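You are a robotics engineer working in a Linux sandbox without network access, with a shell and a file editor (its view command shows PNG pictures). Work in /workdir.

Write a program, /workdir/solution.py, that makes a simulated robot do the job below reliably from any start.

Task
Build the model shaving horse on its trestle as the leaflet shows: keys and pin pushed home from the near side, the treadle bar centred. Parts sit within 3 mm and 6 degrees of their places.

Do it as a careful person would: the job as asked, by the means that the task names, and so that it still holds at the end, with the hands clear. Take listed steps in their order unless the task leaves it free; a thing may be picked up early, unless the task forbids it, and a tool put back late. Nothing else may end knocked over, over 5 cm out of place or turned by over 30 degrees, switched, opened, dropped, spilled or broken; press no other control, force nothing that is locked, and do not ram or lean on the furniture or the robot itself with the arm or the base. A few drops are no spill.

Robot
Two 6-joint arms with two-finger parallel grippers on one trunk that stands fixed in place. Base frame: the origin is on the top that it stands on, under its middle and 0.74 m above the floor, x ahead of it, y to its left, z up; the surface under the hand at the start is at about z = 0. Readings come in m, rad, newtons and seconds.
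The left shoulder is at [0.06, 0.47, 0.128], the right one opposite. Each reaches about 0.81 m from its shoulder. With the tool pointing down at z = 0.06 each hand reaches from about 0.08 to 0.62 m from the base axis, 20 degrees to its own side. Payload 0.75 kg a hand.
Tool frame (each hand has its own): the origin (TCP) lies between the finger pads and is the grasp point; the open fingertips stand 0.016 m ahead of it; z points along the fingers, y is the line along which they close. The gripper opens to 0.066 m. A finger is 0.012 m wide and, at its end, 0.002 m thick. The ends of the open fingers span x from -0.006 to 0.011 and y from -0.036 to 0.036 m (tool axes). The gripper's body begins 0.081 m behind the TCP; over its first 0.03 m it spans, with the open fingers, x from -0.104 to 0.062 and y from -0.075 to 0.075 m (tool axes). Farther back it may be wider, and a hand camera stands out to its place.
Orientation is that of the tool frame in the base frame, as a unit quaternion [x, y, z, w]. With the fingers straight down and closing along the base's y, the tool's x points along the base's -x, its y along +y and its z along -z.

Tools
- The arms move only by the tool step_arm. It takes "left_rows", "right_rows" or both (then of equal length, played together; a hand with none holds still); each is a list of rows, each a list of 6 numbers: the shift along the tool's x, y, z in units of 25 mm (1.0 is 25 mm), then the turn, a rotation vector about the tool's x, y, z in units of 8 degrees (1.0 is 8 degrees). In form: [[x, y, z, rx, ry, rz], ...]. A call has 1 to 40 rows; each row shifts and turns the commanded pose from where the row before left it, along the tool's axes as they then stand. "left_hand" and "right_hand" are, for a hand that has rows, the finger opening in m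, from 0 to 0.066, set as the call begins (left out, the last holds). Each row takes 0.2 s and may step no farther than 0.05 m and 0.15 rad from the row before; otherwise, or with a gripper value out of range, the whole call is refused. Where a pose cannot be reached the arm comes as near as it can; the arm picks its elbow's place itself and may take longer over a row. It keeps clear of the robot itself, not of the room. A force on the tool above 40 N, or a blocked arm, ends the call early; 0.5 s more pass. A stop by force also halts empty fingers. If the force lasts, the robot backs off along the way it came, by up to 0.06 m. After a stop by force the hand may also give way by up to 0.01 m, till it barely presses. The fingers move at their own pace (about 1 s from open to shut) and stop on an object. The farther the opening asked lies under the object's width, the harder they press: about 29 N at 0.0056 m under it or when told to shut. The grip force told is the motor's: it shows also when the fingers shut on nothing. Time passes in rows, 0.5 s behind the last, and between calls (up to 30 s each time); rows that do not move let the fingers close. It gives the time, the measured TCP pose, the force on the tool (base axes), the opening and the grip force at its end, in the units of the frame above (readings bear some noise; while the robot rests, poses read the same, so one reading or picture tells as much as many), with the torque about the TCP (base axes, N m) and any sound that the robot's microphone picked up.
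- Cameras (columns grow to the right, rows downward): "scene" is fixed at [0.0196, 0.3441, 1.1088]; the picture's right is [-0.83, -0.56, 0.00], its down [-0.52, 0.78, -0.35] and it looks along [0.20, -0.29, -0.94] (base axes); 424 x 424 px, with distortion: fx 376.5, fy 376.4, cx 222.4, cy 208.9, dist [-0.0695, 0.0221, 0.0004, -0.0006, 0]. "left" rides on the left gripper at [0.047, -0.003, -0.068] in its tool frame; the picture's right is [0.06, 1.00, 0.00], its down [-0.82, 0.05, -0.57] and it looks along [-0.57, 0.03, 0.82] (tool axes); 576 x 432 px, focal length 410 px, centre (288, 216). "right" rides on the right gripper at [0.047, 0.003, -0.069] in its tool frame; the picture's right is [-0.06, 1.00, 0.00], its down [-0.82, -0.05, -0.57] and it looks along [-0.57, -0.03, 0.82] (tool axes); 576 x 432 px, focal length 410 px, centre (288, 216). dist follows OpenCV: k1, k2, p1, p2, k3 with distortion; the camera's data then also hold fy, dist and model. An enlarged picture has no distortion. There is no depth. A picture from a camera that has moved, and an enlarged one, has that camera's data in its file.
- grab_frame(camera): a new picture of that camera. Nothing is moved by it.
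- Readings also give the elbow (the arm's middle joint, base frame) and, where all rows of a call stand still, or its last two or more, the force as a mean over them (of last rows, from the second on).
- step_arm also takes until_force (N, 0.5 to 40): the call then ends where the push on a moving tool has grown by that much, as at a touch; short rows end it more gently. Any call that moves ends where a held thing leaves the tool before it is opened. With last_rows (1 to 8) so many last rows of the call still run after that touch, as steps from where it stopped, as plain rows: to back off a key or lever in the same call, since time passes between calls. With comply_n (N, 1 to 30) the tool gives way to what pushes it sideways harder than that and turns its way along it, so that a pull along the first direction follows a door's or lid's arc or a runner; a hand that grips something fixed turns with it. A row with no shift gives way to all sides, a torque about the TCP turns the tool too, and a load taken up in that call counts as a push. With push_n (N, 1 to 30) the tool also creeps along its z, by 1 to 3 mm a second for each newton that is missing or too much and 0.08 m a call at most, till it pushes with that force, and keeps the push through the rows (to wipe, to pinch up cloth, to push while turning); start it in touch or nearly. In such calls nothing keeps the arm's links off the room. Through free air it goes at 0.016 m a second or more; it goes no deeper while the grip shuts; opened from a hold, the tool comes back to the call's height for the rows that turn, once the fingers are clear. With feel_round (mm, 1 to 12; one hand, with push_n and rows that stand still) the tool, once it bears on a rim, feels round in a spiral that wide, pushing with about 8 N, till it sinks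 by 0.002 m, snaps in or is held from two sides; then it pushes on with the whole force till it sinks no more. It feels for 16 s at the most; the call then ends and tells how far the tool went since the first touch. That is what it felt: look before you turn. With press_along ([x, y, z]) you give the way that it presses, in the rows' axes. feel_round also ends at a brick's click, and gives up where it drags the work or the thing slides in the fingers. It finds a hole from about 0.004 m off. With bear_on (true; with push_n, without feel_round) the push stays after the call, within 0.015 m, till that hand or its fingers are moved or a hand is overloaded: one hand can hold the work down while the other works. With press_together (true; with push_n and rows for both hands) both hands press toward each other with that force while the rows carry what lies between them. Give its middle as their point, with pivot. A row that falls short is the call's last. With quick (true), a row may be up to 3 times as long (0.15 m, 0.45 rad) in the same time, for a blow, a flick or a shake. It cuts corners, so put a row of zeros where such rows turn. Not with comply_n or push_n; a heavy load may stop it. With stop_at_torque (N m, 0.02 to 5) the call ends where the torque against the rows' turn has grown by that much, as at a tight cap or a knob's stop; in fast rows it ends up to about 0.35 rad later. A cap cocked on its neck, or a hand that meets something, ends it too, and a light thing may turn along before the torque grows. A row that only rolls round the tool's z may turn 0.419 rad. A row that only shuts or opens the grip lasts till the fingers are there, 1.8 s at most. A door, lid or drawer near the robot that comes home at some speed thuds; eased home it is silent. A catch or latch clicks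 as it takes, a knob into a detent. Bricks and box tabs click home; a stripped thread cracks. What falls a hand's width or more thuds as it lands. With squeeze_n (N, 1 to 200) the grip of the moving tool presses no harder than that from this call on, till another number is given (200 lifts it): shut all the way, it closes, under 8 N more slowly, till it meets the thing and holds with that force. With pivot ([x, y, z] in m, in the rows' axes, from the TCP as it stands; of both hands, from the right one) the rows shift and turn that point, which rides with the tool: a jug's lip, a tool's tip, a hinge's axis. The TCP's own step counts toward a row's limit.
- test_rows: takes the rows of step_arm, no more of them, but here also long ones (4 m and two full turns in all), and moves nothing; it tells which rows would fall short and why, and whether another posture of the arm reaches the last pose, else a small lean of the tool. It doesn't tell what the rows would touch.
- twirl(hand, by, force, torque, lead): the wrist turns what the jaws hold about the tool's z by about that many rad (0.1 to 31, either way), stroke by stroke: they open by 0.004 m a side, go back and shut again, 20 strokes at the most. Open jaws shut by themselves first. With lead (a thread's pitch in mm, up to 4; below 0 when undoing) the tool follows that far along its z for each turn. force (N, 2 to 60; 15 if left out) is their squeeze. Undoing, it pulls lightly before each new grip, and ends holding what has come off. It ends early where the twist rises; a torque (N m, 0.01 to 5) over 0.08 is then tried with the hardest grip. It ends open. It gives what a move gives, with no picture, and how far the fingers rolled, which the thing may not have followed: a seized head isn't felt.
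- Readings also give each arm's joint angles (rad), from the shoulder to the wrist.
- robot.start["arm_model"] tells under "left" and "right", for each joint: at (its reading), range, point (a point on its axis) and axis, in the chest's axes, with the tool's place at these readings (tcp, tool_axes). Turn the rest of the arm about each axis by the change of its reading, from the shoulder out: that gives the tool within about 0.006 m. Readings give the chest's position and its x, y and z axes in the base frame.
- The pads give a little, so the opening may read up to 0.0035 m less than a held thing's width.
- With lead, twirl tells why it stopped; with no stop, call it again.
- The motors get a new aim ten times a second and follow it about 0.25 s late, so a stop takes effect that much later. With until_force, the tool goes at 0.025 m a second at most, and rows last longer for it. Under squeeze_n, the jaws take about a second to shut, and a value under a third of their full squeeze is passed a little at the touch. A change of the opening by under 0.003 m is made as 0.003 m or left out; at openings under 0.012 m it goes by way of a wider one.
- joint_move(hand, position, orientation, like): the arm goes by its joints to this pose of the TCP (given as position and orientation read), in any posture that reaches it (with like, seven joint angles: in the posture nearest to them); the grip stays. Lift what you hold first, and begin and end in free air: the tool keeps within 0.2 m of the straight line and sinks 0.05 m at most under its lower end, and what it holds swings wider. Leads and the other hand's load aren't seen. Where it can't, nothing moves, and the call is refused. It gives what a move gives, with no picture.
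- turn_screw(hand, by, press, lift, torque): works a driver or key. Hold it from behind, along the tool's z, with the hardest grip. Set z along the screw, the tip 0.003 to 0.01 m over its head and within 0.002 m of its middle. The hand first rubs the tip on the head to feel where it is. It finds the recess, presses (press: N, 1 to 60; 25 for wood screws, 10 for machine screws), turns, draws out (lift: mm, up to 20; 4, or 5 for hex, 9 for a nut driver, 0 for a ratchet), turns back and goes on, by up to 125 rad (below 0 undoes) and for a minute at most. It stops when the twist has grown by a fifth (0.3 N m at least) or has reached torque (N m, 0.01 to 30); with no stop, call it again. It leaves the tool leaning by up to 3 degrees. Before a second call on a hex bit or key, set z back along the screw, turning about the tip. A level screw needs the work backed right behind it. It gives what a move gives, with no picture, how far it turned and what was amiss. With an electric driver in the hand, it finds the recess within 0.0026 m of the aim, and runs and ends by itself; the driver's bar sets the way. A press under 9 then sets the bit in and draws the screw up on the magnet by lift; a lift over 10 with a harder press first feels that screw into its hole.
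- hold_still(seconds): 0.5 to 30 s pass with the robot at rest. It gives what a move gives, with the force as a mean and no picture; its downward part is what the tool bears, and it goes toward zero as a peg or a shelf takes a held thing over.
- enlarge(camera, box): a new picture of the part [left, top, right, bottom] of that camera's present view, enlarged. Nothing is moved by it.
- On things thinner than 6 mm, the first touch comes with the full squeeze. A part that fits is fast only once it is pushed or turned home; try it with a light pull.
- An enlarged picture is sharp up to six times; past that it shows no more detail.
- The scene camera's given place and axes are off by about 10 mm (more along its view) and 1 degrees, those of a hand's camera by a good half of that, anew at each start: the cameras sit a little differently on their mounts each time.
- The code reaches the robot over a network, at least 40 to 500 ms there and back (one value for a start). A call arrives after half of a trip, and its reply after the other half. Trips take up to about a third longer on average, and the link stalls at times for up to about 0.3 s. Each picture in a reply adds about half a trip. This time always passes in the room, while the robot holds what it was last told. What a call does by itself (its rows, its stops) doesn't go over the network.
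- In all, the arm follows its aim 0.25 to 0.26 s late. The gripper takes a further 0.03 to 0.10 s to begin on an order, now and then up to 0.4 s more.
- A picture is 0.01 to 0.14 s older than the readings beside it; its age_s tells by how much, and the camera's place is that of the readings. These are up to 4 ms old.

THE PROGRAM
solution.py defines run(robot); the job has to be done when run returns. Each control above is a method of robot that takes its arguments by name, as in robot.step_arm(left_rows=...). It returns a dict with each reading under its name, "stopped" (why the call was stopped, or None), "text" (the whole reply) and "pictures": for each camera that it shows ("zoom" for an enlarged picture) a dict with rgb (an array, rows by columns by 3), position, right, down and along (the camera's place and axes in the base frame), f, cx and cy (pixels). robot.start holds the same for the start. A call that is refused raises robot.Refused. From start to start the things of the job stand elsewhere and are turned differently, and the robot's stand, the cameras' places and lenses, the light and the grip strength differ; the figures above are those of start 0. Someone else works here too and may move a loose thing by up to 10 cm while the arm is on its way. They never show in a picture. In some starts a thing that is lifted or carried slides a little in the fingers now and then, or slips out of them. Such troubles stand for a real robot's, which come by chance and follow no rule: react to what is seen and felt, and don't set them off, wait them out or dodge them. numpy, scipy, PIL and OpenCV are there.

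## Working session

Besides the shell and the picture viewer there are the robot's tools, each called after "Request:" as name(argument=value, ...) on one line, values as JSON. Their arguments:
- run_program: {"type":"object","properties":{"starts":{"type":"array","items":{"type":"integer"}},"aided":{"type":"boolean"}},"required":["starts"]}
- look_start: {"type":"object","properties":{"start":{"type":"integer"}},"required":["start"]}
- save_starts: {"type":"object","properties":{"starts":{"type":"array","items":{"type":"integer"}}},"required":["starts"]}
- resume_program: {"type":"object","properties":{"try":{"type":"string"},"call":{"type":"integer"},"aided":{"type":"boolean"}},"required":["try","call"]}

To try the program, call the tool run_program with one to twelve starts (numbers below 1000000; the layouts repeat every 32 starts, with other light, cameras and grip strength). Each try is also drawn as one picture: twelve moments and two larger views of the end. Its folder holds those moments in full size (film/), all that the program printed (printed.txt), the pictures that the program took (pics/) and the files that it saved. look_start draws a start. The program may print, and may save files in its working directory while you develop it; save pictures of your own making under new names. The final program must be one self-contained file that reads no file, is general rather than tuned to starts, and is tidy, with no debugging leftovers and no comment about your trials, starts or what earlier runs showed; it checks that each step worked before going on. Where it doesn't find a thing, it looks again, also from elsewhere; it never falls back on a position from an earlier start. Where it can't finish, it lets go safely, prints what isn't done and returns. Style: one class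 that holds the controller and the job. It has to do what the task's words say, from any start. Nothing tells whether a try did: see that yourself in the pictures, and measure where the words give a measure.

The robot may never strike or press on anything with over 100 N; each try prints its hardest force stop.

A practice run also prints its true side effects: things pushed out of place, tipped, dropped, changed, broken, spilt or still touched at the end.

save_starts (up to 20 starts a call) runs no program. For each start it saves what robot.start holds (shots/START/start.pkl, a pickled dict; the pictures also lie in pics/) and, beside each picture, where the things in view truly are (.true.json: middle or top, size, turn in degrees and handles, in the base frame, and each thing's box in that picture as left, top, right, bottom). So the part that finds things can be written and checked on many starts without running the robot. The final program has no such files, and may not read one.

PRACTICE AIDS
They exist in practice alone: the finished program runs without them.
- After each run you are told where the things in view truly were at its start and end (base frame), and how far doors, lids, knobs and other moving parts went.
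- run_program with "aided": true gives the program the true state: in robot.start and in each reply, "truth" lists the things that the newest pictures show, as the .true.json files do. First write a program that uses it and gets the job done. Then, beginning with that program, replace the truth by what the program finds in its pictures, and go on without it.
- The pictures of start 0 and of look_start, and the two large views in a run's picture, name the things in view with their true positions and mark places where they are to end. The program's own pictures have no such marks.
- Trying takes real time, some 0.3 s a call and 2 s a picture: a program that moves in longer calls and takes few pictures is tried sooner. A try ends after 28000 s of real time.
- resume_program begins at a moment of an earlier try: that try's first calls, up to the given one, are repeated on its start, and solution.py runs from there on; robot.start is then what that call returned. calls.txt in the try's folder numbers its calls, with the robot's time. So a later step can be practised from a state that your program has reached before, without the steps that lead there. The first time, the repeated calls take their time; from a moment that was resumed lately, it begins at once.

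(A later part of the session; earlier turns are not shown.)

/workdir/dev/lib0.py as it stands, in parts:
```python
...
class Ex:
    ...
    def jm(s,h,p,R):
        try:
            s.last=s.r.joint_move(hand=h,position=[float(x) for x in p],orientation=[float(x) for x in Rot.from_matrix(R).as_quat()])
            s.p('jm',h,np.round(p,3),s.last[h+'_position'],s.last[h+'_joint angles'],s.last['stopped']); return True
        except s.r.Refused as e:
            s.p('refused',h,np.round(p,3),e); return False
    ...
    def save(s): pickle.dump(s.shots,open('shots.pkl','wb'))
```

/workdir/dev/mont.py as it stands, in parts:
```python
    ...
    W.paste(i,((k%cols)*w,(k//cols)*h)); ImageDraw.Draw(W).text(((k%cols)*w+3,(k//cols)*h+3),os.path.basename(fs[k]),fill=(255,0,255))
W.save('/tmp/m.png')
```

```bash
cd /workdir; mkdir -p src; cat > src/a_geometry.py <<'E'
"""Build the model shaving horse on its trestle.

Every part is found by matching its solid model to the hand cameras' pictures.
A held part and the place it goes to are measured in the same picture, so the
arms' own errors drop out before each fit is made.
"""
import itertools
from types import SimpleNamespace as Record

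import cv2
import numpy as np
from scipy.spatial import ConvexHull
from scipy.spatial.transform import Rotation

MM = 0.001
DEG = np.pi / 180
X, Y, Z = np.eye(3)


# ---------------------------------------------------------------- poses

def pose(position=(0, 0, 0), rotation=None):
    """A 4 x 4 pose from a position and a rotation matrix."""
    result = np.eye(4)
    result[:3, 3] = position
    if rotation is not None:
        result[:3, :3] = rotation
    return result


def skew(v):
    return np.array([[0, -v[2], v[1]], [v[2], 0, -v[0]], [-v[1], v[0], 0]])


def turn(vector):
    """The rotation matrix of a rotation vector."""
    return cv2.Rodrigues(np.asarray(vector, float))[0]


def turn_vector(rotation):
    return Rotation.from_matrix(rotation).as_rotvec()


def inverse(frame):
    return pose(-frame[:3, :3].T @ frame[:3, 3], frame[:3, :3].T)


def place(frame, points):
    return np.asarray(points, float) @ frame[:3, :3].T + frame[:3, 3]


def flat_pose(x, y, yaw, z=0.0):
    return pose((x, y, z), turn(Z * yaw))


def yaw_of(frame):
    return np.arctan2(frame[1, 0], frame[0, 0])


def wrap(angle):
    return (angle + np.pi) % (2 * np.pi) - np.pi


def unit(vectors):
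    vectors = np.asarray(vectors, float)
    return vectors / (np.linalg.norm(vectors, axis=-1, keepdims=True) + 1e-12)


def shifted(frame, shift):
    return pose(frame[:3, 3] + shift, frame[:3, :3])


def gap_between(a, b):
    """Distance and angle between two poses."""
    return np.linalg.norm(a[:3, 3] - b[:3, 3]), np.linalg.norm(turn_vector(a[:3, :3] @ b[:3, :3].T))


def nudged(frame, twist):
    """The pose moved by a shift and a turn about its own origin, both in outer axes."""
    return pose(frame[:3, 3] + twist[:3], turn(twist[3:]) @ frame[:3, :3])


def twist_between(start, end):
    return np.r_[end[:3, 3] - start[:3, 3], turn_vector(end[:3, :3] @ start[:3, :3].T)]


def freedom(shift, angle, axes=None, lever=(0, 0, 0)):
    """Twists, as columns, by which a pose may be off: spreads along and about the axes.

    lever leads from the centre of the turns to the pose's origin.
    """
    axes = np.eye(3) if axes is None else axes
    turns = axes * np.broadcast_to(angle, 3)
    return np.block([[axes * np.broadcast_to(shift, 3), -skew(lever) @ turns], [np.zeros((3, 3)), turns]])


# ---------------------------------------------------------------- solid models (drawn in mm)

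def rectangle(width, depth, x=0.0, y=0.0):
    return np.array([[1, 1], [-1, 1], [-1, -1], [1, -1]]) * [width / 2, depth / 2] + [x, y]


def circle(diameter, x=0.0, y=0.0, corners=16):
    angles = np.arange(corners) * 2 * np.pi / corners
    return np.c_[np.cos(angles), np.sin(angles)] * diameter / 2 + [x, y]


def inset(outline, by):
    """A convex, anticlockwise outline with all its sides moved inward."""
    along = unit(np.roll(outline, -1, 0) - outline)
    inward = np.c_[-along[:, 1], along[:, 0]]
    before = np.roll(inward, 1, 0)
    return outline + by * (inward + before) / (1 + np.sum(inward * before, 1))[:, None]


def loft(sections, stuff=None, axis='z'):
    """A piece through (height, outline) sections; with no stuff it is a hole.

    Along y, outlines are drawn in x and z.
    """
    rings = np.array([np.c_[outline, np.full(len(outline), height)] for height, outline in sections]) * MM
    if axis == 'y':
        rings = rings[:, ::-1][:, :, [0, 2, 1]]
    return Record(rings=rings, stuff=stuff)


def prism(outline, low, high, stuff=None, chamfers=(0, 0), axis='z'):
    """A straight piece with chamfered ends; a hole's chamfers widen it."""
    sections = [(low + chamfers[0], outline), (high - chamfers[1], outline)]
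    side = 1 if stuff else -1
    if chamfers[0]:
        sections.insert(0, (low, inset(outline, side * chamfers[0])))
    if chamfers[1]:
        sections.append((high, inset(outline, side * chamfers[1])))
    return loft(sections, stuff, axis)


def piece_edges(piece):
    """The edges of a piece, as their two ends and the normals of the two faces beside them."""
    rings = piece.rings
    after = np.roll(rings, -1, 1)
    sides = unit(np.cross(after[1:] - rings[:-1], rings[1:] - after[:-1])) * (1 if piece.stuff else -1)
    caps = [np.broadcast_to(way * unit(np.cross(ring, np.roll(ring, -1, 0)).sum(0)), (1,) + ring.shape)
            for way, ring in ((-1, rings[0]), (1, rings[-1]))]
    faces = np.concatenate([caps[0], sides, caps[1]])
    around = np.stack([rings, after, faces[:-1], faces[1:]], 2)
    lengthwise = np.stack([rings[:-1], rings[1:], sides, np.roll(sides, 1, 1)], 2)
    return np.concatenate([around.reshape(-1, 4, 3), lengthwise.reshape(-1, 4, 3)])


def bounding_planes(points):
    equations = ConvexHull(points).equations
    return equations[np.unique(equations.round(5), axis=0, return_index=True)[1]]


def solid(*pieces, spacing=0.7 * MM):
    """A model made of convex pieces and holes, with samples along all its edges."""
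    edges = np.concatenate([piece_edges(piece) for piece in pieces])
    counts = np.maximum(1, np.linalg.norm(edges[:, 1] - edges[:, 0], axis=1) // spacing).astype(int)
    share = np.concatenate([(np.arange(n) + 0.5) / n for n in counts])[:, None]
    edges = np.repeat(edges, counts, 0)
    cells, signs = [], []
    for piece in pieces:
        spans = [piece.rings] if piece.stuff else [piece.rings[i:i + 2] for i in range(len(piece.rings) - 1)]
        cells += [bounding_planes(span.reshape(-1, 3)) for span in spans]
        signs += [1.0 if piece.stuff else -1.0] * len(spans)
    corners = np.concatenate([piece.rings.reshape(-1, 3) for piece in pieces if piece.stuff])
    middle = (corners.min(0) + corners.max(0)) / 2
    return Record(pieces=pieces, corners=corners, middle=middle, spacing=spacing,
                  radius=np.linalg.norm(corners - middle, axis=1).max(),
                  points=edges[:, 0] + share * (edges[:, 1] - edges[:, 0]),
                  tangents=unit(edges[:, 1] - edges[:, 0]), normals=edges[:, 2:],
                  sharp=np.sum(edges[:, 2] * edges[:, 3], 1) < np.cos(35 * DEG),
                  rank=np.arange(len(edges)) * 0.6180339887 % 1,
                  planes=np.concatenate(cells), signs=np.array(signs),
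                  starts=np.cumsum([0] + [len(cell) for cell in cells[:-1]]))


def thickness(model, frame, eye, points):
    """How much of a model's material lies between the eye and each point."""
    back = inverse(frame)
    eye = place(back, eye)
    rays = place(back, points) - eye
    lengths = np.linalg.norm(rays, axis=1)
    rays = rays / lengths[:, None]
    near = np.linalg.norm(np.cross(rays, model.middle - eye), axis=1) < model.radius
    result = np.zeros(len(points))
    if near.any():
        slope = (rays[near] @ model.planes[:, :3].T).astype(np.float32)
        slope[slope == 0] = 1e-12
        reach = -(model.planes[:, :3] @ eye + model.planes[:, 3]).astype(np.float32) / slope
        enter = np.maximum.reduceat(np.where(slope < 0, reach, 0), model.starts, 1)
        leave = np.minimum.reduceat(np.where(slope > 0, reach, 9), model.starts, 1)
        chords = np.minimum(leave, lengths[near, None]) - np.maximum(enter, 0)
        result[near] = np.maximum(chords, 0) @ model.signs
    return result


def clearance(model, frame, points):
    """Each point's distance from a model's pieces, never overstated; below zero inside."""
    local = place(inverse(frame), points)
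    heights = local @ model.planes[:, :3].T + model.planes[:, 3]
    return np.maximum.reduceat(heights, model.starts, 1)[:, model.signs > 0].min(1)
E
cat > src/c_vision.py <<'E'


# ---------------------------------------------------------------- pictures

def make_view(picture):
    """A picture without distortion, with its camera's pose as given."""
    rgb = np.asarray(picture['rgb'])
    centre = np.array([picture['cx'], picture['cy']]) - 0.5
    focal = picture['f']
    if picture.get('dist') is not None:
        lens = np.array([[focal, 0, centre[0]], [0, picture.get('fy', focal), centre[1]], [0, 0, 1]])
        ideal = lens.copy()
        ideal[1, 1] = focal
        rgb = cv2.undistort(rgb, lens, np.asarray(picture['dist'], float), None, ideal)
    axes = Rotation.from_matrix(np.c_[picture['right'], picture['down'], picture['along']]).as_matrix()
    tone = cv2.GaussianBlur(np.sqrt(rgb.astype(np.float32) + 8), (0, 0), 0.7)
    return Record(rgb=rgb, tone=tone, focal=focal, centre=centre, size=np.array(rgb.shape[1::-1]),
                  frame=pose(picture['position'], axes), blockers=[])


def project(view, points):
    """Pixels and depths of points."""
    local = (points - view.frame[:3, 3]) @ view.frame[:3, :3]
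    depth = np.maximum(local[..., 2], 0.005)
    return local[..., :2] / depth[..., None] * view.focal + view.centre, depth


def point_at(view, pixel, height):
    """Where a pixel's ray meets the level plane at that height."""
    ray = view.frame[:3, :3] @ np.r_[(np.asarray(pixel) - view.centre) / view.focal, 1]
    return view.frame[:3, 3] + ray * (height - view.frame[2, 3]) / min(ray[2], -0.05)


def in_picture(view, pixels, margin=3):
    return np.all((pixels >= margin) & (pixels < view.size - 1 - margin), axis=-1)


def lookup(image, pixels):
    pixels = pixels.astype(np.float32)
    return cv2.remap(image, pixels[..., 0], pixels[..., 1], cv2.INTER_LINEAR, borderMode=cv2.BORDER_REPLICATE)


def visible_edges(view, model, frame, others=(), pitch=4.0):
    """Samples of the edges that a model shows in a view, with their normals in the picture."""
    eye = view.frame[:3, 3]
    sight = place(inverse(frame), eye) - model.points
    facing = np.einsum('nkj,nj->nk', model.normals, sight) > 0
    outline = facing[:, 0] != facing[:, 1]
    density = np.linalg.norm(np.cross(model.tangents, sight), axis=1) / np.sum(sight ** 2, 1)
    index = np.flatnonzero((outline | (facing.all(1) & model.sharp))
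                           & (model.rank < density * view.focal * model.spacing / pitch))
    points = place(frame, model.points[index])
    pixels, depth = project(view, points)
    keep = in_picture(view, pixels) & (depth > 0.03)
    for other, other_frame in [(model, frame), *others, *view.blockers]:
        keep[keep] = thickness(other, other_frame, eye, points[keep]) < 0.3 * MM
    index, points, pixels = index[keep], points[keep], pixels[keep]
    along = unit(project(view, points + model.tangents[index] @ frame[:3, :3].T * 0.1 * MM)[0] - pixels)
    return Record(local=model.points[index], pixels=pixels, across=np.c_[-along[:, 1], along[:, 0]],
                  weight=np.where(outline[index], 1.0, 0.5))


def edge_peaks(view, edges, reach, count=4):
    """Offsets and strengths of the strongest picture edges across each sample."""
    steps = np.arange(-reach - 2, reach + 3)
    line = edges.pixels[:, None] + edges.across[:, None] * steps[:, None]
    along = edges.across[:, None, ::-1] * [1.5, -1.5]
    profile = sum(lookup(view.tone, line + side * along) for side in (-1, 0, 1)) / 3
    slope = np.linalg.norm(profile[:, 2:] - profile[:, :-2], axis=2)
    before, here, after = slope[:, :-2], slope[:, 1:-1], slope[:, 2:]
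    strength = np.where((here >= before) & (here > after), here, 0)
    offset = steps[2:-2] + np.clip(0.5 * (before - after) / np.minimum(before - 2 * here + after, -1e-6), -0.5, 0.5)
    best = np.argsort(-strength, 1)[:, :count]
    strength = np.maximum(np.take_along_axis(strength, best, 1) - 0.12, 0)
    return np.take_along_axis(offset, best, 1), strength ** 2 / (strength ** 2 + 0.35 ** 2)


def edge_rows(view, frame, edges):
    """How far each sample has moved across its edge, and how a twist of the body moves it further."""
    points = place(frame, edges.local)
    pixels, depth = project(view, points)
    slant = np.sum(edges.across * (pixels - view.centre), 1) / view.focal
    pull = np.c_[edges.across, -slant] @ view.frame[:3, :3].T * (view.focal / depth)[:, None]
    return np.sum((pixels - edges.pixels) * edges.across, 1), np.c_[pull, np.cross(points - frame[:3, 3], pull)]


def fit(views, bodies, others=(), reach=10):
    """Move bodies till their edges lie on the views' edges.

    A body is (model, pose, twists); all share one vector of amounts of their twists, each of unit
    spread beforehand. Gives the poses, the amounts with their covariance, and for each body the
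    share and the number of its edge samples that found an edge.
    """
    amounts = np.zeros(bodies[0][2].shape[1])
    information = np.eye(len(amounts))
    spread = reach / 2
    found = []
    while True:
        frames = [nudged(frame, twists @ amounts) for _, frame, twists in bodies]
        found = []
        for view, (k, (model, _, _)) in itertools.product(views, enumerate(bodies)):
            rest = [(body[0], frame) for j, (body, frame) in enumerate(zip(bodies, frames)) if j != k]
            edges = visible_edges(view, model, frames[k], [*others, *rest])
            if len(edges.local):
                found.append((view, k, edges) + edge_peaks(view, edges, int(2 * spread) + 2))
        last = spread < 1.0
        hits, totals = np.zeros((2, len(bodies)))
        for step in range(5):
            information, push = np.eye(len(amounts)), -amounts
            for view, k, edges, offsets, strengths in found:
                _, frame, twists = bodies[k]
                moved, rows = edge_rows(view, nudged(frame, twists @ amounts), edges)
                misses = offsets - moved[:, None]
                likely = strengths * np.exp(-0.5 * (misses / spread) ** 2)
                likely *= edges.weight[:, None] / (likely.sum(1, keepdims=True) + 0.25)
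                rows = rows @ twists
                gain = 0.3 / max(spread, 0.7) ** 2
                information += gain * rows.T @ (rows * likely.sum(1)[:, None])
                push = push + gain * rows.T @ np.sum(likely * misses, 1)
                if step == 4:
                    hits[k] += edges.weight @ np.max(strengths * np.exp(-0.5 * (misses / 1.2) ** 2), 1)
                    totals[k] += edges.weight.sum()
            amounts = amounts + np.linalg.solve(information, push)
            spread = max(0.8, spread * 0.87)
        if last:
            return Record(frames=[nudged(frame, twists @ amounts) for _, frame, twists in bodies],
                          amounts=amounts, covariance=np.linalg.inv(information),
                          shares=hits / np.maximum(totals, 1), hits=hits)
E
cat > dev/core.py <<'E'
import glob,pickle,json,sys,time
_src=''.join(open(f).read() for f in sorted(glob.glob('/workdir/src/*.py')))
exec(compile(_src,'solution_all','exec'))
open('/tmp/solution_all','w').write(_src)
np.set_printoptions(precision=4,suppress=True,linewidth=200)
from PIL import Image
def overlay(view,items,scale=1,pitch=2.5,crop=None):
    im=cv2.resize(view.rgb,None,fx=scale,fy=scale,interpolation=cv2.INTER_CUBIC) if scale!=1 else view.rgb.copy()
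    for i,(m,f) in enumerate(items):
        e=visible_edges(view,m,f,[x for j,x in enumerate(items) if j!=i],pitch=pitch)
        for p,w in zip(e.pixels,e.weight):
            q=np.round((p+0.5)*scale-0.5).astype(int)
            im[q[1],q[0]]=(0,255,255) if w==1 else (255,0,255)
            if scale>1: im[q[1]:q[1]+2,q[0]:q[0]+2]=im[q[1],q[0]]
    return im
def mont(ims,cols,path='/tmp/m.png',names=None):
    w=max(i.shape[1] for i in ims); h=max(i.shape[0] for i in ims)
    W=np.zeros((h*((len(ims)+cols-1)//cols),w*cols,3),np.uint8)
    for k,i in enumerate(ims):
        i=np.ascontiguousarray(i)
        if names: cv2.putText(i,str(names[k]),(3,14),cv2.FONT_HERSHEY_SIMPLEX,0.45,(255,255,0),1)
        W[(k//cols)*h:(k//cols)*h+i.shape[0],(k%cols)*w:(k%cols)*w+i.shape[1]]=i
    Image.fromarray(W).save(path)
def shots(run):
    return {s['name']:s for s in pickle.load(open(glob.glob(f'/workdir/runs/{run}*/shots.pkl')[0],'rb'))}
E
cat > /tmp/t1.py <<'E'
import sys; sys.path.insert(0,'/workdir/dev')
from core import *
S=shots('007'); S.update({'6'+k:v for k,v in shots('006').items()})
T=flat_pose(0.327,0.025,-81*DEG)
def bp(name,pts,z,off):
    v=make_view(S[name]['pic'])
    for p in pts: print(name,p,z,place(inverse(T),point_at(v,np.array(p)*1728/1725-off,z))*1000)
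bp('tresAz',[(31,1062),(80,1248),(575,946),(575,1146)],0.11,np.array([0,864]))
bp('tresAz',[(216,1134),(340,1108)],0.128,np.array([0,864]))
bp('tresAz',[(7,939),(78,983),(143,1245)],0.012,np.array([0,864]))
bp('6tres0z',[(1420,1918),(1467,1910),(1472,1946),(1425,1955),(1567,1893),(1616,1884),(1618,1921),(1571,1929),(1331,1935),(1335,1969),(1674,1832)],0.11,np.array([1152,1728]))
bp('6tres0z',[(1615,1762),(1640,1984),(1585,1805),(1607,1962)],0.012,np.array([1152,1728]))
bp('tresCz',[(1446,1142),(1471,1128),(1507,1171),(1484,1183),(1516,1218),(1536,1210),(1549,1224),(1530,1233),(1557,1265),(1575,1257),(1587,1270),(1569,1277),(1623,1280)],0.11,np.array([1152,864]))
bp('tresCz',[(1284,957),(1222,890)],0.128,np.array([1152,864]))
E
python3 /tmp/t1.py
```

```text
tresAz (31, 1062) 0.11 [188.5839 -19.6023 110.    ]
tresAz (80, 1248) 0.11 [189.4184  28.5395 110.    ]
tresAz (575, 946) 0.11 [ 56.5999 -19.1263 110.    ]
tresAz (575, 1146) 0.11 [ 62.6564  27.6636 110.    ]
tresAz (216, 1134) 0.128 [145.8128   4.1947 128.    ]
tresAz (340, 1108) 0.128 [117.153    4.1184 128.    ]
tresAz (7, 939) 0.012 [216.9689 -58.5942  12.    ]
tresAz (78, 983) 0.012 [197.0407 -39.5312  12.    ]
tresAz (143, 1245) 0.012 [198.4164  56.1582  12.    ]
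6tres0z (1420, 1918) 0.11 [-91.8498  -8.3525 110.    ]
6tres0z (1467, 1910) 0.11 [-110.5076   -9.5063  110.    ]
6tres0z (1472, 1946) 0.11 [-111.1668    4.9753  110.    ]
6tres0z (1425, 1955) 0.11 [-92.253    6.5017 110.    ]
6tres0z (1567, 1893) 0.11 [-150.5513  -11.9743  110.    ]
6tres0z (1616, 1884) 0.11 [-170.3598  -13.4584  110.    ]
6tres0z (1618, 1921) 0.11 [-170.4746    1.3756  110.    ]
6tres0z (1571, 1929) 0.11 [-151.2705    2.522   110.    ]
6tres0z (1331, 1935) 0.11 [-56.7047  -5.4632 110.    ]
6tres0z (1335, 1969) 0.11 [-56.468    8.1139 110.    ]
6tres0z (1674, 1832) 0.11 [-194.4203  -31.3504  110.    ]
6tres0z (1615, 1762) 0.012 [-211.5013  -72.7836   12.    ]
6tres0z (1640, 1984) 0.012 [-220.6937   57.2357   12.    ]
6tres0z (1585, 1805) 0.012 [-193.0704  -50.9115   12.    ]
6tres0z (1607, 1962) 0.012 [-201.1872   41.4238   12.    ]
tresCz (1446, 1142) 0.11 [ 14.2932   5.1186 110.    ]
tresCz (1471, 1128) 0.11 [ 15.0747  -9.9626 110.    ]
tresCz (1507, 1171) 0.11 [-20.0069 -11.2295 110.    ]
tresCz (1484, 1183) 0.11 [-20.9375   3.2572 110.    ]
tresCz (1516, 1218) 0.11 [-54.8904   1.6657 110.    ]
tresCz (1536, 1210) 0.11 [-55.214  -10.8207 110.    ]
tresCz (1549, 1224) 0.11 [-69.8619 -11.9111 110.    ]
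tresCz (1530, 1233) 0.11 [-70.8464   0.7819 110.    ]
tresCz (1557, 1265) 0.11 [-106.9669    0.219   110.    ]
tresCz (1575, 1257) 0.11 [-105.8834  -12.3268  110.    ]
tresCz (1587, 1270) 0.11 [-121.9435  -13.4296  110.    ]
tresCz (1569, 1277) 0.11 [-122.3376   -1.0091  110.    ]
tresCz (1623, 1280) 0.11 [-144.328   -28.6824  110.    ]
tresCz (1284, 957) 0.128 [130.7207   0.2723 128.    ]
tresCz (1222, 890) 0.128 [158.3609   1.9106 128.    ]
```

```bash
cd /workdir; cat > dev/shape.py <<'E'
from core import *
def rod(a,b,d,stuff,corners=12):
    a=np.array(a,float);b=np.array(b,float)
    return loft([(a[2],circle(d,a[0],a[1],corners)),(b[2],circle(d,b[0],b[1],corners))],stuff)
def multi(views,model,T,n=25,st=0.006,sr=2*DEG,reach=14,seed=0,others=(),pix=True):
    rng=np.random.default_rng(seed); best=None
    eye=views[0].frame[:3,3]
    B=np.c_[freedom(st,sr,lever=T[:3,3]-eye),freedom(0,sr)[:,3:]]
    for i in range(n):
        T0=nudged(T,B@rng.normal(size=9)*[1,1,1,.5,.5,.5]*(0.8 if i else 0))
        r=fit(views[:1],[(model,T0,B)],others,reach)
        sc=r.hits[0]*r.shares[0]
        if best is None or sc>best[0]: best=(sc,r.frames[0])
    r=fit(views,[(model,best[1],B)],others,6)
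    return r.frames[0],r.shares[0]
def shapefit(make,P,free,data,iters=4,prior=3.0):
    """data: list of [views,T]"""
    P=dict(P); P0=dict(P)
    for it in range(iters):
        m=make(P)
        E=np.concatenate([piece_edges(p) for p in m.pieces])
        cnt=np.maximum(1,np.linalg.norm(E[:,1]-E[:,0],axis=1)//m.spacing).astype(int)
        sh=np.concatenate([(np.arange(n)+.5)/n for n in cnt])[:,None]
        D=[]
        for k in free:
            Q=dict(P);Q[k]+=0.01
            E2=np.repeat(np.concatenate([piece_edges(p) for p in make(Q).pieces]),cnt,0)
            D.append((E2[:,0]+sh*(E2[:,1]-E2[:,0])-m.points)/0.01)
        D=np.array(D)
        key={p.tobytes():i for i,p in enumerate(m.points)}
        n=len(free); N=n+6*len(data); H=np.zeros((N,N)); g=np.zeros(N)
        H[:n,:n]+=np.eye(n)/prior**2; g[:n]+=np.array([P0[k]-P[k] for k in free])/prior**2
        for j,d in enumerate(data):
            sl=np.r_[np.arange(n),n+6*j+np.arange(6)]
            H[sl[n:],sl[n:]]+=np.r_[[1/0.01**2]*3,[1/0.03**2]*3]
            for v in d[0]:
                e=visible_edges(v,m,d[1],pitch=2.5)
                if not len(e.local): continue
                spread=max(0.9,3*0.7**it)
                off,stg=edge_peaks(v,e,int(2*spread)+2)
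                _,rows=edge_rows(v,d[1],e)
                idx=[key[p.tobytes()] for p in e.local]
                Js=np.einsum('knj,nj->nk',D[:,idx]@d[1][:3,:3].T,rows[:,:3])
                J=np.c_[Js,rows]
                L=stg*np.exp(-.5*(off/spread)**2); L*=e.weight[:,None]/(L.sum(1,keepdims=True)+.25)
                H[np.ix_(sl,sl)]+=J.T@(J*L.sum(1)[:,None]); g[sl]+=J.T@np.sum(L*off,1)
        x=np.linalg.solve(H,g)*1.3
        for k,dx in zip(free,x): P[k]+=dx
        for j,d in enumerate(data): d[1]=nudged(d[1],x[n+6*j:n+6*j+6])
    sd=np.sqrt(np.diag(np.linalg.inv(H)))
    print('  '.join(f'{k}={P[k]:.2f}({s:.2f})' for k,s in zip(free,sd)))
    return P
def pnp(view,obj,px):
    K=np.array([[view.focal,0,view.centre[0]],[0,view.focal,view.centre[1]],[0,0,1]])
    ok,r,t=cv2.solvePnP(np.array(obj,float)*MM,np.array(px,float),K,None,flags=cv2.SOLVEPNP_SQPNP)
    return view.frame@pose(t.ravel(),turn(r.ravel()))
E
cat > /tmp/t2.py <<'E'
import sys; sys.path.insert(0,'/workdir/dev')
from shape import *
S=shots('007'); S.update({'6'+k:v for k,v in shots('006').items()})
T=flat_pose(0.327,0.025,-81*DEG)
def make(P):
    g=Record(**P)
    ps=[prism(rectangle(410,130),0,g.bt,'walnut',(0,g.bc)),prism(rectangle(g.L,g.W,g.cx),g.z0,g.z1,'maple')]
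    for x,l,w in((g.m1,g.ml,g.mw),(g.m2,g.ml,g.mw),(g.s,g.sl,g.sw)): ps.append(prism(rectangle(l,w,x),g.z0,g.z1,None,(0,g.ch)))
    for x in (g.d1,g.d2): ps.append(prism(circle(g.dd,x),g.z1,128,'walnut',(0,g.dc)))
    for sx in(-1,1):
        for sy in(-1,1): ps.append(rod((sx*g.lx0,sy*g.ly0,g.bt),(sx*g.lx1,sy*g.ly1,g.z0),g.ld,'maple'))
    return solid(*ps)
P=dict(bt=12,bc=1,L=380,W=48,cx=0,z0=90,z1=110,m1=-160,m2=-100,ml=18,mw=14,s=-36,sl=42,sw=14,ch=0.7,d1=116,d2=146,dd=8,dc=1.5,lx0=188,ly0=47,lx1=165,ly1=14,ld=11)
m=make(P); data=[]
for n in['tresA','tresB','tresC','tresD','6tres0']:
    vs=[make_view(S[n]['pic']),make_view(S[n+'z']['pic'])]
    t=time.time(); F,sh=multi(vs,m,T); print(n,sh,time.time()-t); data.append([vs,F])
P=shapefit(make,P,[k for k in P],data,iters=10)
pickle.dump((P,data),open('/tmp/tres.pkl','wb'))
m=make(P)
mont([overlay(d[0][1],[(m,d[1])]) for d in data],3)
E
python3 /tmp/t2.py
```

```text
tresA 0.5469289541205765 0.5802772045135498
tresB 0.5283232634846978 0.7470231056213379
tresC 0.6967826418173797 0.6521499156951904
tresD 0.5502883798753686 0.8146555423736572
6tres0 0.508885668549971 0.8095722198486328
bt=14.79(0.15)  bc=-0.00(0.03)  L=374.91(0.13)  W=47.26(0.03)  cx=-1.08(0.05)  z0=87.93(0.14)  z1=109.49(0.14)  m1=-153.66(0.09)  m2=-94.93(0.10)  ml=18.03(0.06)  mw=14.10(0.06)  s=-29.60(0.11)  sl=39.40(0.15)  sw=14.07(0.06)  ch=-0.04(0.02)  d1=114.36(0.11)  d2=142.86(0.10)  dd=7.18(0.06)  dc=0.77(0.07)  lx0=184.61(0.07)  ly0=44.04(0.06)  lx1=160.15(0.14)  ly1=14.77(0.16)  ld=12.67(0.06)
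```

View /tmp/m.png

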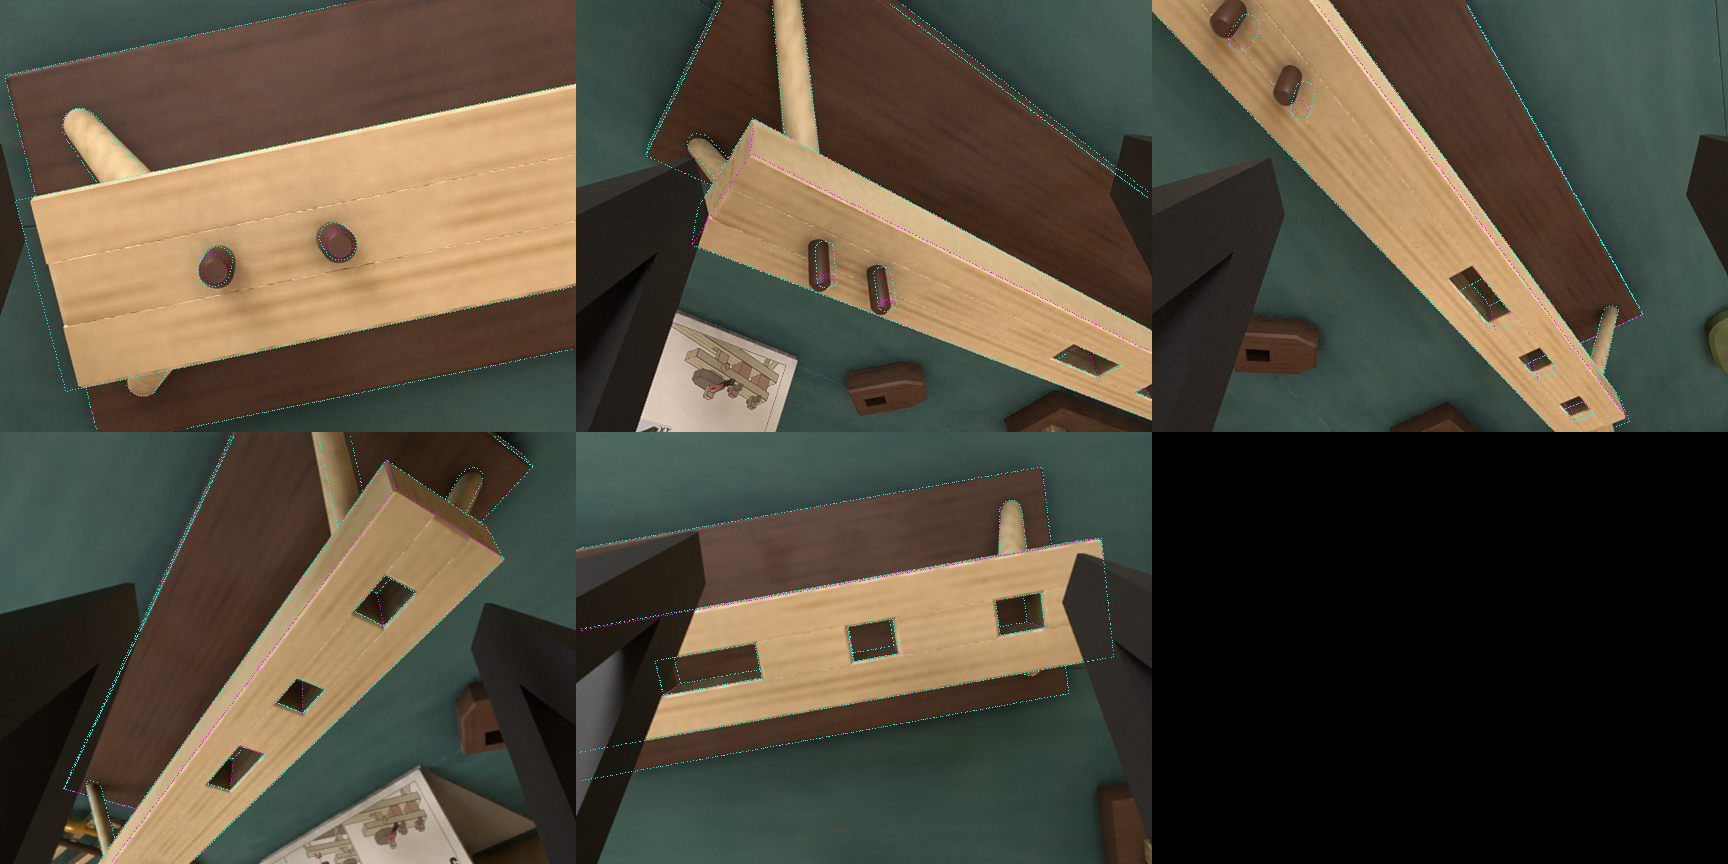

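```bash
cd /workdir; cat > /tmp/t3.py <<'E'
import sys; sys.path.insert(0,'/workdir/dev')
from shape import *
from scipy.optimize import least_squares
S=shots('007'); S.update({'6'+k:v for k,v in shots('006').items()})
T=flat_pose(0.327,0.025,-81*DEG)
P=dict(bt=12,L=380,W=48,z0=90,z1=110,m1=-160,m2=-100,ml=18,mw=14,s=-36,sl=42,d1=116,d2=146,lx0=188,ly0=47)
def pts(g):
    h=lambda c,l,a,b:(c+a*l/2,b*g.mw/2,g.z1)
    return {
 'tresAz':((0,864),[((31,1062),(g.L/2,-g.W/2,g.z1)),((80,1248),(g.L/2,g.W/2,g.z1)),((216,1134),(g.d2,0,128)),((340,1108),(g.d1,0,128)),((7,939),(205,-65,g.bt)),((79,985),(g.lx0,-g.ly0,g.bt)),((143,1244),(g.lx0,g.ly0,g.bt))]),
 '6tres0z':((1152,1728),[((1420,1918),h(g.m2,g.ml,1,-1)),((1467,1910),h(g.m2,g.ml,-1,-1)),((1472,1946),h(g.m2,g.ml,-1,1)),((1425,1955),h(g.m2,g.ml,1,1)),((1567,1893),h(g.m1,g.ml,1,-1)),((1616,1884),h(g.m1,g.ml,-1,-1)),((1618,1921),h(g.m1,g.ml,-1,1)),((1571,1929),h(g.m1,g.ml,1,1)),((1331,1935),h(g.s,g.sl,-1,-1)),((1335,1969),h(g.s,g.sl,-1,1)),((1674,1832),(-g.L/2,-g.W/2,g.z1)),((1615,1762),(-205,-65,g.bt)),((1640,1984),(-205,65,g.bt)),((1585,1805),(-g.lx0,-g.ly0,g.bt))]),
 'tresCz':((1152,864),[((1446,1142),h(g.s,g.sl,1,1)),((1471,1128),h(g.s,g.sl,1,-1)),((1507,1171),h(g.s,g.sl,-1,-1)),((1484,1183),h(g.s,g.sl,-1,1)),((1516,1218),h(g.m2,g.ml,1,1)),((1536,1210),h(g.m2,g.ml,1,-1)),((1549,1224),h(g.m2,g.ml,-1,-1)),((1530,1233),h(g.m2,g.ml,-1,1)),((1557,1265),h(g.m1,g.ml,1,1)),((1575,1257),h(g.m1,g.ml,1,-1)),((1587,1270),h(g.m1,g.ml,-1,-1)),((1569,1277),h(g.m1,g.ml,-1,1)),((1623,1280),(-g.L/2,-g.W/2,g.z1)),((1283,958),(g.d1,0,128)),((1221,890),(g.d2,0,128)),((1638,1175),(-205,-65,g.bt))]),
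 'tresBz':((576,864),[((752,983),(g.L/2,-g.W/2,g.z0)),((751,1016),(g.L/2,-g.W/2,g.z1)),((697,1108),(g.L/2,g.W/2,g.z1)),((819,1147),(g.d2,0,128)),((880,1169),(g.d1,0,128)),((817,1110),(g.d2,0,g.z1)),((875,1135),(g.d1,0,g.z1)),((646,1016),(205,65,g.bt)),((1050,1220),h(g.s,g.sl,1,1)),((1071,1206),h(g.s,g.sl,1,-1)),((1118,1225),h(g.s,g.sl,-1,-1)),((1097,1238),h(g.s,g.sl,-1,1))]),
 'tresDz':((0,1296),[((386,1324),(-g.L/2,-g.W/2,g.z0)),((394,1353),(-g.L/2,-g.W/2,g.z1)),((504,1420),(-g.L/2,g.W/2,g.z1)),((529,1327),(-205,65,g.bt)),((382,1437),h(g.m1,g.ml,-1,-1)),((416,1453),h(g.m1,g.ml,-1,1)),((384,1490),h(g.m1,g.ml,1,1)),((352,1474),h(g.m1,g.ml,1,-1)),((296,1540),h(g.m2,g.ml,-1,-1)),((324,1552),h(g.m2,g.ml,-1,1)),((301,1577),h(g.m2,g.ml,1,1)),((274,1566),h(g.m2,g.ml,1,-1)),((240,1607),h(g.s,g.sl,-1,-1)),((264,1616),h(g.s,g.sl,-1,1)),((229,1654),h(g.s,g.sl,1,1)),((205,1645),h(g.s,g.sl,1,-1))])}
names=list(pts(Record(**P))); V={n:make_view(S[n]['pic']) for n in names}
def res(x):
    g=Record(**dict(zip(P,x))); out=[(x[:len(P)]-list(P.values()))/10]
    for j,(n,(off,pp)) in enumerate(pts(g).items()):
        F=nudged(T,x[len(P)+6*j:][:6]*0.01)
        out.append((project(V[n],place(F,np.array([p[1] for p in pp])*MM))[0]-(np.array([p[0] for p in pp])*1728/1725-off)).ravel())
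    return np.concatenate(out)
r=least_squares(res,np.r_[list(P.values()),np.zeros(30)],loss='soft_l1')
Q=dict(zip(P,r.x)); print({k:round(v,1) for k,v in Q.items()},np.abs(r.fun).mean())
data=[[[make_view(S[n[:-1]]['pic']),V[n]],nudged(T,r.x[len(P)+6*j:][:6]*0.01)] for j,n in enumerate(names)]
def make(P):
    g=Record(**P)
    ps=[prism(rectangle(410,130),0,g.bt,'walnut',(0,0)),prism(rectangle(g.L,g.W,g.cx),g.z0,g.z1,'maple')]
    for x,l,w in((g.m1,g.ml,g.mw),(g.m2,g.ml,g.mw),(g.s,g.sl,g.sw)): ps.append(prism(rectangle(l,w,x),g.z0,g.z1,None,(0,0)))
    for x in (g.d1,g.d2): ps.append(prism(circle(g.dd,x),g.z1,128,'walnut',(0,g.dc)))
    for sx in(-1,1):
        for sy in(-1,1): ps.append(loft([(g.bt,circle(g.ld,sx*g.lx0,sy*g.ly0)),(g.z0,circle(g.ld1,sx*g.lx1,sy*g.ly1))],'maple'))
    return solid(*ps)
Q.update(cx=0,sw=14,dd=7.3,dc=1,lx1=162,ly1=15,ld=11,ld1=13)
P=shapefit(make,Q,[k for k in Q],data,iters=14)
pickle.dump((P,data),open('/tmp/tres.pkl','wb'))
m=make(P)
mont([overlay(d[0][1],[(m,d[1])]) for d in data],3)
E
python3 /tmp/t3.py
```

```text
{'bt': np.float64(13.8), 'L': np.float64(376.7), 'W': np.float64(47.5), 'z0': np.float64(88.1), 'z1': np.float64(108.5), 'm1': np.float64(-152.7), 'm2': np.float64(-92.5), 'ml': np.float64(19.2), 'mw': np.float64(14.7), 's': np.float64(-26.0), 'sl': np.float64(41.2), 'd1': np.float64(119.5), 'd2': np.float64(148.1), 'lx0': np.float64(185.3), 'ly0': np.float64(45.9)} 0.6511005619651977
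bt=16.23(0.13)  L=375.51(0.12)  W=48.26(0.03)  z0=85.31(0.10)  z1=106.45(0.09)  m1=-155.08(0.09)  m2=-95.01(0.09)  ml=18.58(0.08)  mw=14.44(0.07)  s=-27.79(0.09)  sl=41.40(0.14)  d1=115.78(0.09)  d2=143.85(0.09)  lx0=184.82(0.06)  ly0=44.83(0.07)  cx=-2.66(0.04)  sw=14.44(0.07)  dd=7.82(0.04)  dc=1.44(0.05)  lx1=161.18(0.10)  ly1=17.83(0.11)  ld=11.25(0.09)  ld1=13.85(0.11)
```

View /tmp/m.png

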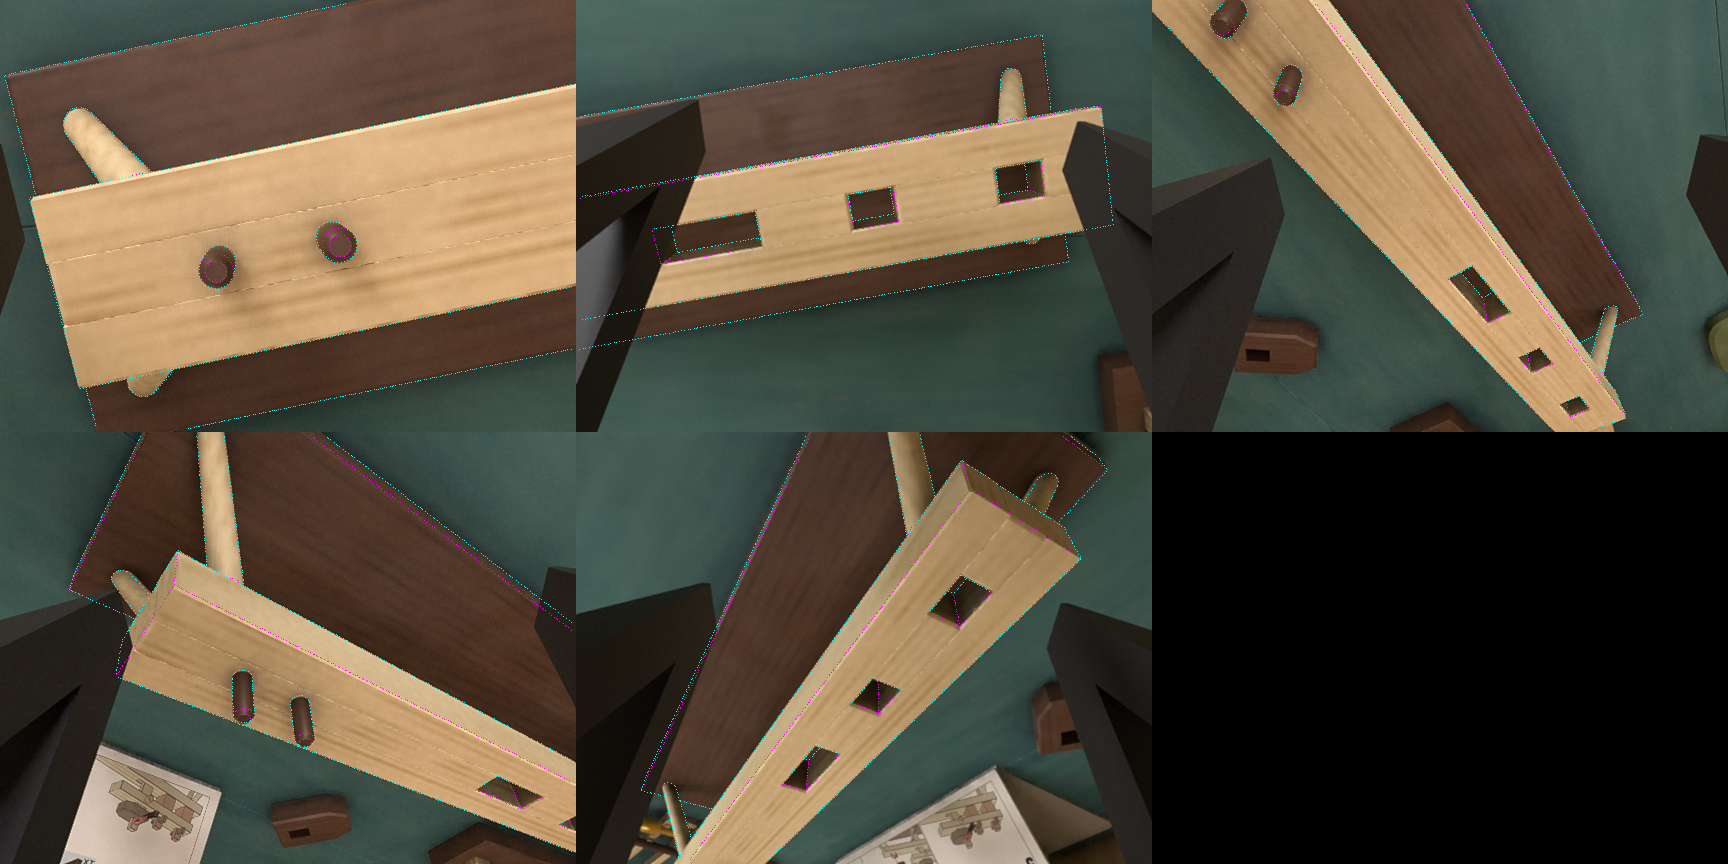

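```bash
cd /workdir; cat > /tmp/t4.py <<'E'
import sys; sys.path.insert(0,'/workdir/dev')
from shape import *
S=shots('007'); S.update({'6'+k:v for k,v in shots('006').items()})
ims=[]
def job(make,P,items,fixed=(),iters=12,n=80):
    m=make(P); data=[]
    for nme,T in items:
        vs=[make_view(S[nme]['pic']),make_view(S[nme+'z']['pic'])]
        F,sh=multi(vs,m,T,n=n); data.append([vs,F]); print(nme,round(sh,2),end='; ')
    P=shapefit(make,P,[k for k in P if k not in fixed],data,iters=iters,prior=2)
    m=make(P)
    for d in data: ims.append(overlay(d[0][1],[(m,d[1])]))
def riser(P):
    g=Record(**P)
    return solid(prism(rectangle(g.lx,g.ly),0,g.z0,'cherry',(g.lc,0)),prism(rectangle(30,42),g.z0,g.z1,'cherry'),prism(rectangle(g.ux,g.uy),g.z1,90,'cherry',(0,g.uc)),
      prism(rectangle(g.kw,g.kh,0,g.kz),-g.uy/2,g.uy/2,None,(g.kc,g.kc),'y'))
job(riser,dict(lx=17,ly=13,z0=14,lc=1,z1=44,ux=18,uy=13,uc=1.5,kw=9,kh=11,kz=69,kc=0.8),[('6riser0',flat_pose(0.539,0.449,-151*DEG)),('6riser1',flat_pose(0.539,0.449,-151*DEG)),('riser0',flat_pose(0.629,0.429,-128*DEG))],fixed=('lc',))
def lever(P):
    g=Record(**P)
    return solid(prism(rectangle(26,14),0,g.z1,'maple',(g.lc,0)),prism(rectangle(g.ux,g.uy),g.z1,195,'maple',(0,g.uc)),
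      prism(rectangle(g.kw,g.kh,0,g.kz),-g.uy/2,g.uy/2,None,(g.kc,g.kc),'y'),prism(circle(g.pd,0,g.pz),-7,7,None,(g.pc,g.pc),'y'),prism(circle(g.bd,0,g.bz),-7,7,None,(g.pc,g.pc),'y'))
job(lever,dict(z1=150,lc=1,ux=17,uy=13,uc=1.5,kw=9,kh=11,kz=177,kc=0.8,pd=8,pz=128,pc=1,bd=10,bz=24),[('6lever0',flat_pose(0.454,0.3,-81*DEG,0.008)),('6lever1',flat_pose(0.454,0.3,-81*DEG,0.008))],fixed=('lc',))
def bridge(P):
    g=Record(**P)
    return solid(prism(rectangle(220,44),0,20,'maple'),*[prism(rectangle(l,g.w,x),0,20,None,(g.c,g.c)) for x,l in((g.m1,g.ml),(g.m2,g.ml),(g.s,g.sl))],
      prism(circle(g.pd,g.px,g.pz),-22,-g.w/2,None,(g.pc,0),'y'),prism(circle(g.pd,g.px,g.pz),g.w/2,22,None,(0,g.pc),'y'))
job(bridge,dict(w=14,m1=-85,m2=-25,ml=18,s=35,sl=32,c=0.8,pd=8,px=35,pz=10,pc=1),[('6bridge0',flat_pose(0.312,0.423,-94*DEG)),('6bridge1',flat_pose(0.312,0.423,-94*DEG))])
def head(P):
    g=Record(**P)
    o=np.array([[33,g.n],[g.a,24],[-33,24],[-33,-24],[g.a,-24],[33,-g.n]])
    return solid(prism(o,0,22,'walnut',(0,g.c)),prism(rectangle(g.hl,g.hw,g.hx),0,22,None))
job(head,dict(n=14,a=15,c=2,hl=18,hw=14,hx=-16),[('6head0',flat_pose(0.513,0.114,147*DEG))])
def sup(a,b,e,n=24):
    t=np.arange(n)*2*np.pi/n
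    return np.c_[a*np.sign(np.cos(t))*np.abs(np.cos(t).round(9))**e,b*np.sign(np.sin(t))*np.abs(np.sin(t).round(9))**e]
def seat(P):
    g=Record(**P)
    return solid(prism(sup(29,46,g.e/10),0,14,'cherry',(0,g.c)),*[prism(circle(g.d,s*g.x),0,14,None) for s in(-1,1)])
job(seat,dict(e=5.5,c=2,d=8.6,x=14),[('6seat0',flat_pose(0.477,-0.322,168*DEG)),('6seat1',flat_pose(0.477,-0.322,168*DEG))])
def pad(P):
    g=Record(**P)
    return solid(loft([(0,sup(27,42,g.e/10)),(g.h,sup(27,42,g.e/10)),(15,sup(27-g.c,42-g.c,g.e/10))],'pad'))
job(pad,dict(e=5.5,c=4,h=11),[('pad0',flat_pose(0.153,0.305,5*DEG)),('pad1',flat_pose(0.153,0.305,5*DEG))])
mont(ims,3)
E
python3 /tmp/t4.py
```

```text
6riser0 0.66; 6riser1 0.68; riser0 0.7; lx=12.16(0.28)  ly=14.59(0.17)  z0=15.45(0.13)  z1=44.89(0.08)  ux=16.57(0.04)  uy=14.18(0.03)  uc=0.91(0.04)  kw=8.54(0.08)  kh=11.79(0.11)  kz=70.99(0.07)  kc=1.03(0.04)
6lever0 0.59; 6lever1 0.72; z1=148.58(0.08)  ux=17.71(0.04)  uy=13.76(0.13)  uc=0.93(0.06)  kw=9.77(0.08)  kh=12.51(0.10)  kz=176.38(0.06)  kc=0.04(0.05)  pd=9.40(0.11)  pz=127.26(0.11)  pc=0.06(0.08)  bd=11.73(0.17)  bz=22.96(0.21)
6bridge0 0.67; 6bridge1 0.61; w=14.31(0.05)  m1=-84.05(0.14)  m2=-24.15(0.15)  ml=18.52(0.10)  s=36.32(0.14)  sl=31.09(0.11)  c=0.06(0.03)  pd=8.02(0.16)  px=36.31(0.18)  pz=12.06(0.12)  pc=-0.03(0.10)
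6head0 0.63; n=14.01(0.04)  a=17.18(0.08)  c=1.97(0.03)  hl=18.61(0.09)  hw=14.40(0.07)  hx=-13.19(0.05)
6seat0 0.72; 6seat1 0.68; e=6.04(0.02)  c=2.03(0.02)  d=8.37(0.06)  x=14.00(0.04)
pad0 0.63; pad1 0.59; e=5.98(0.02)  c=3.54(0.03)  h=10.73(0.18)
```

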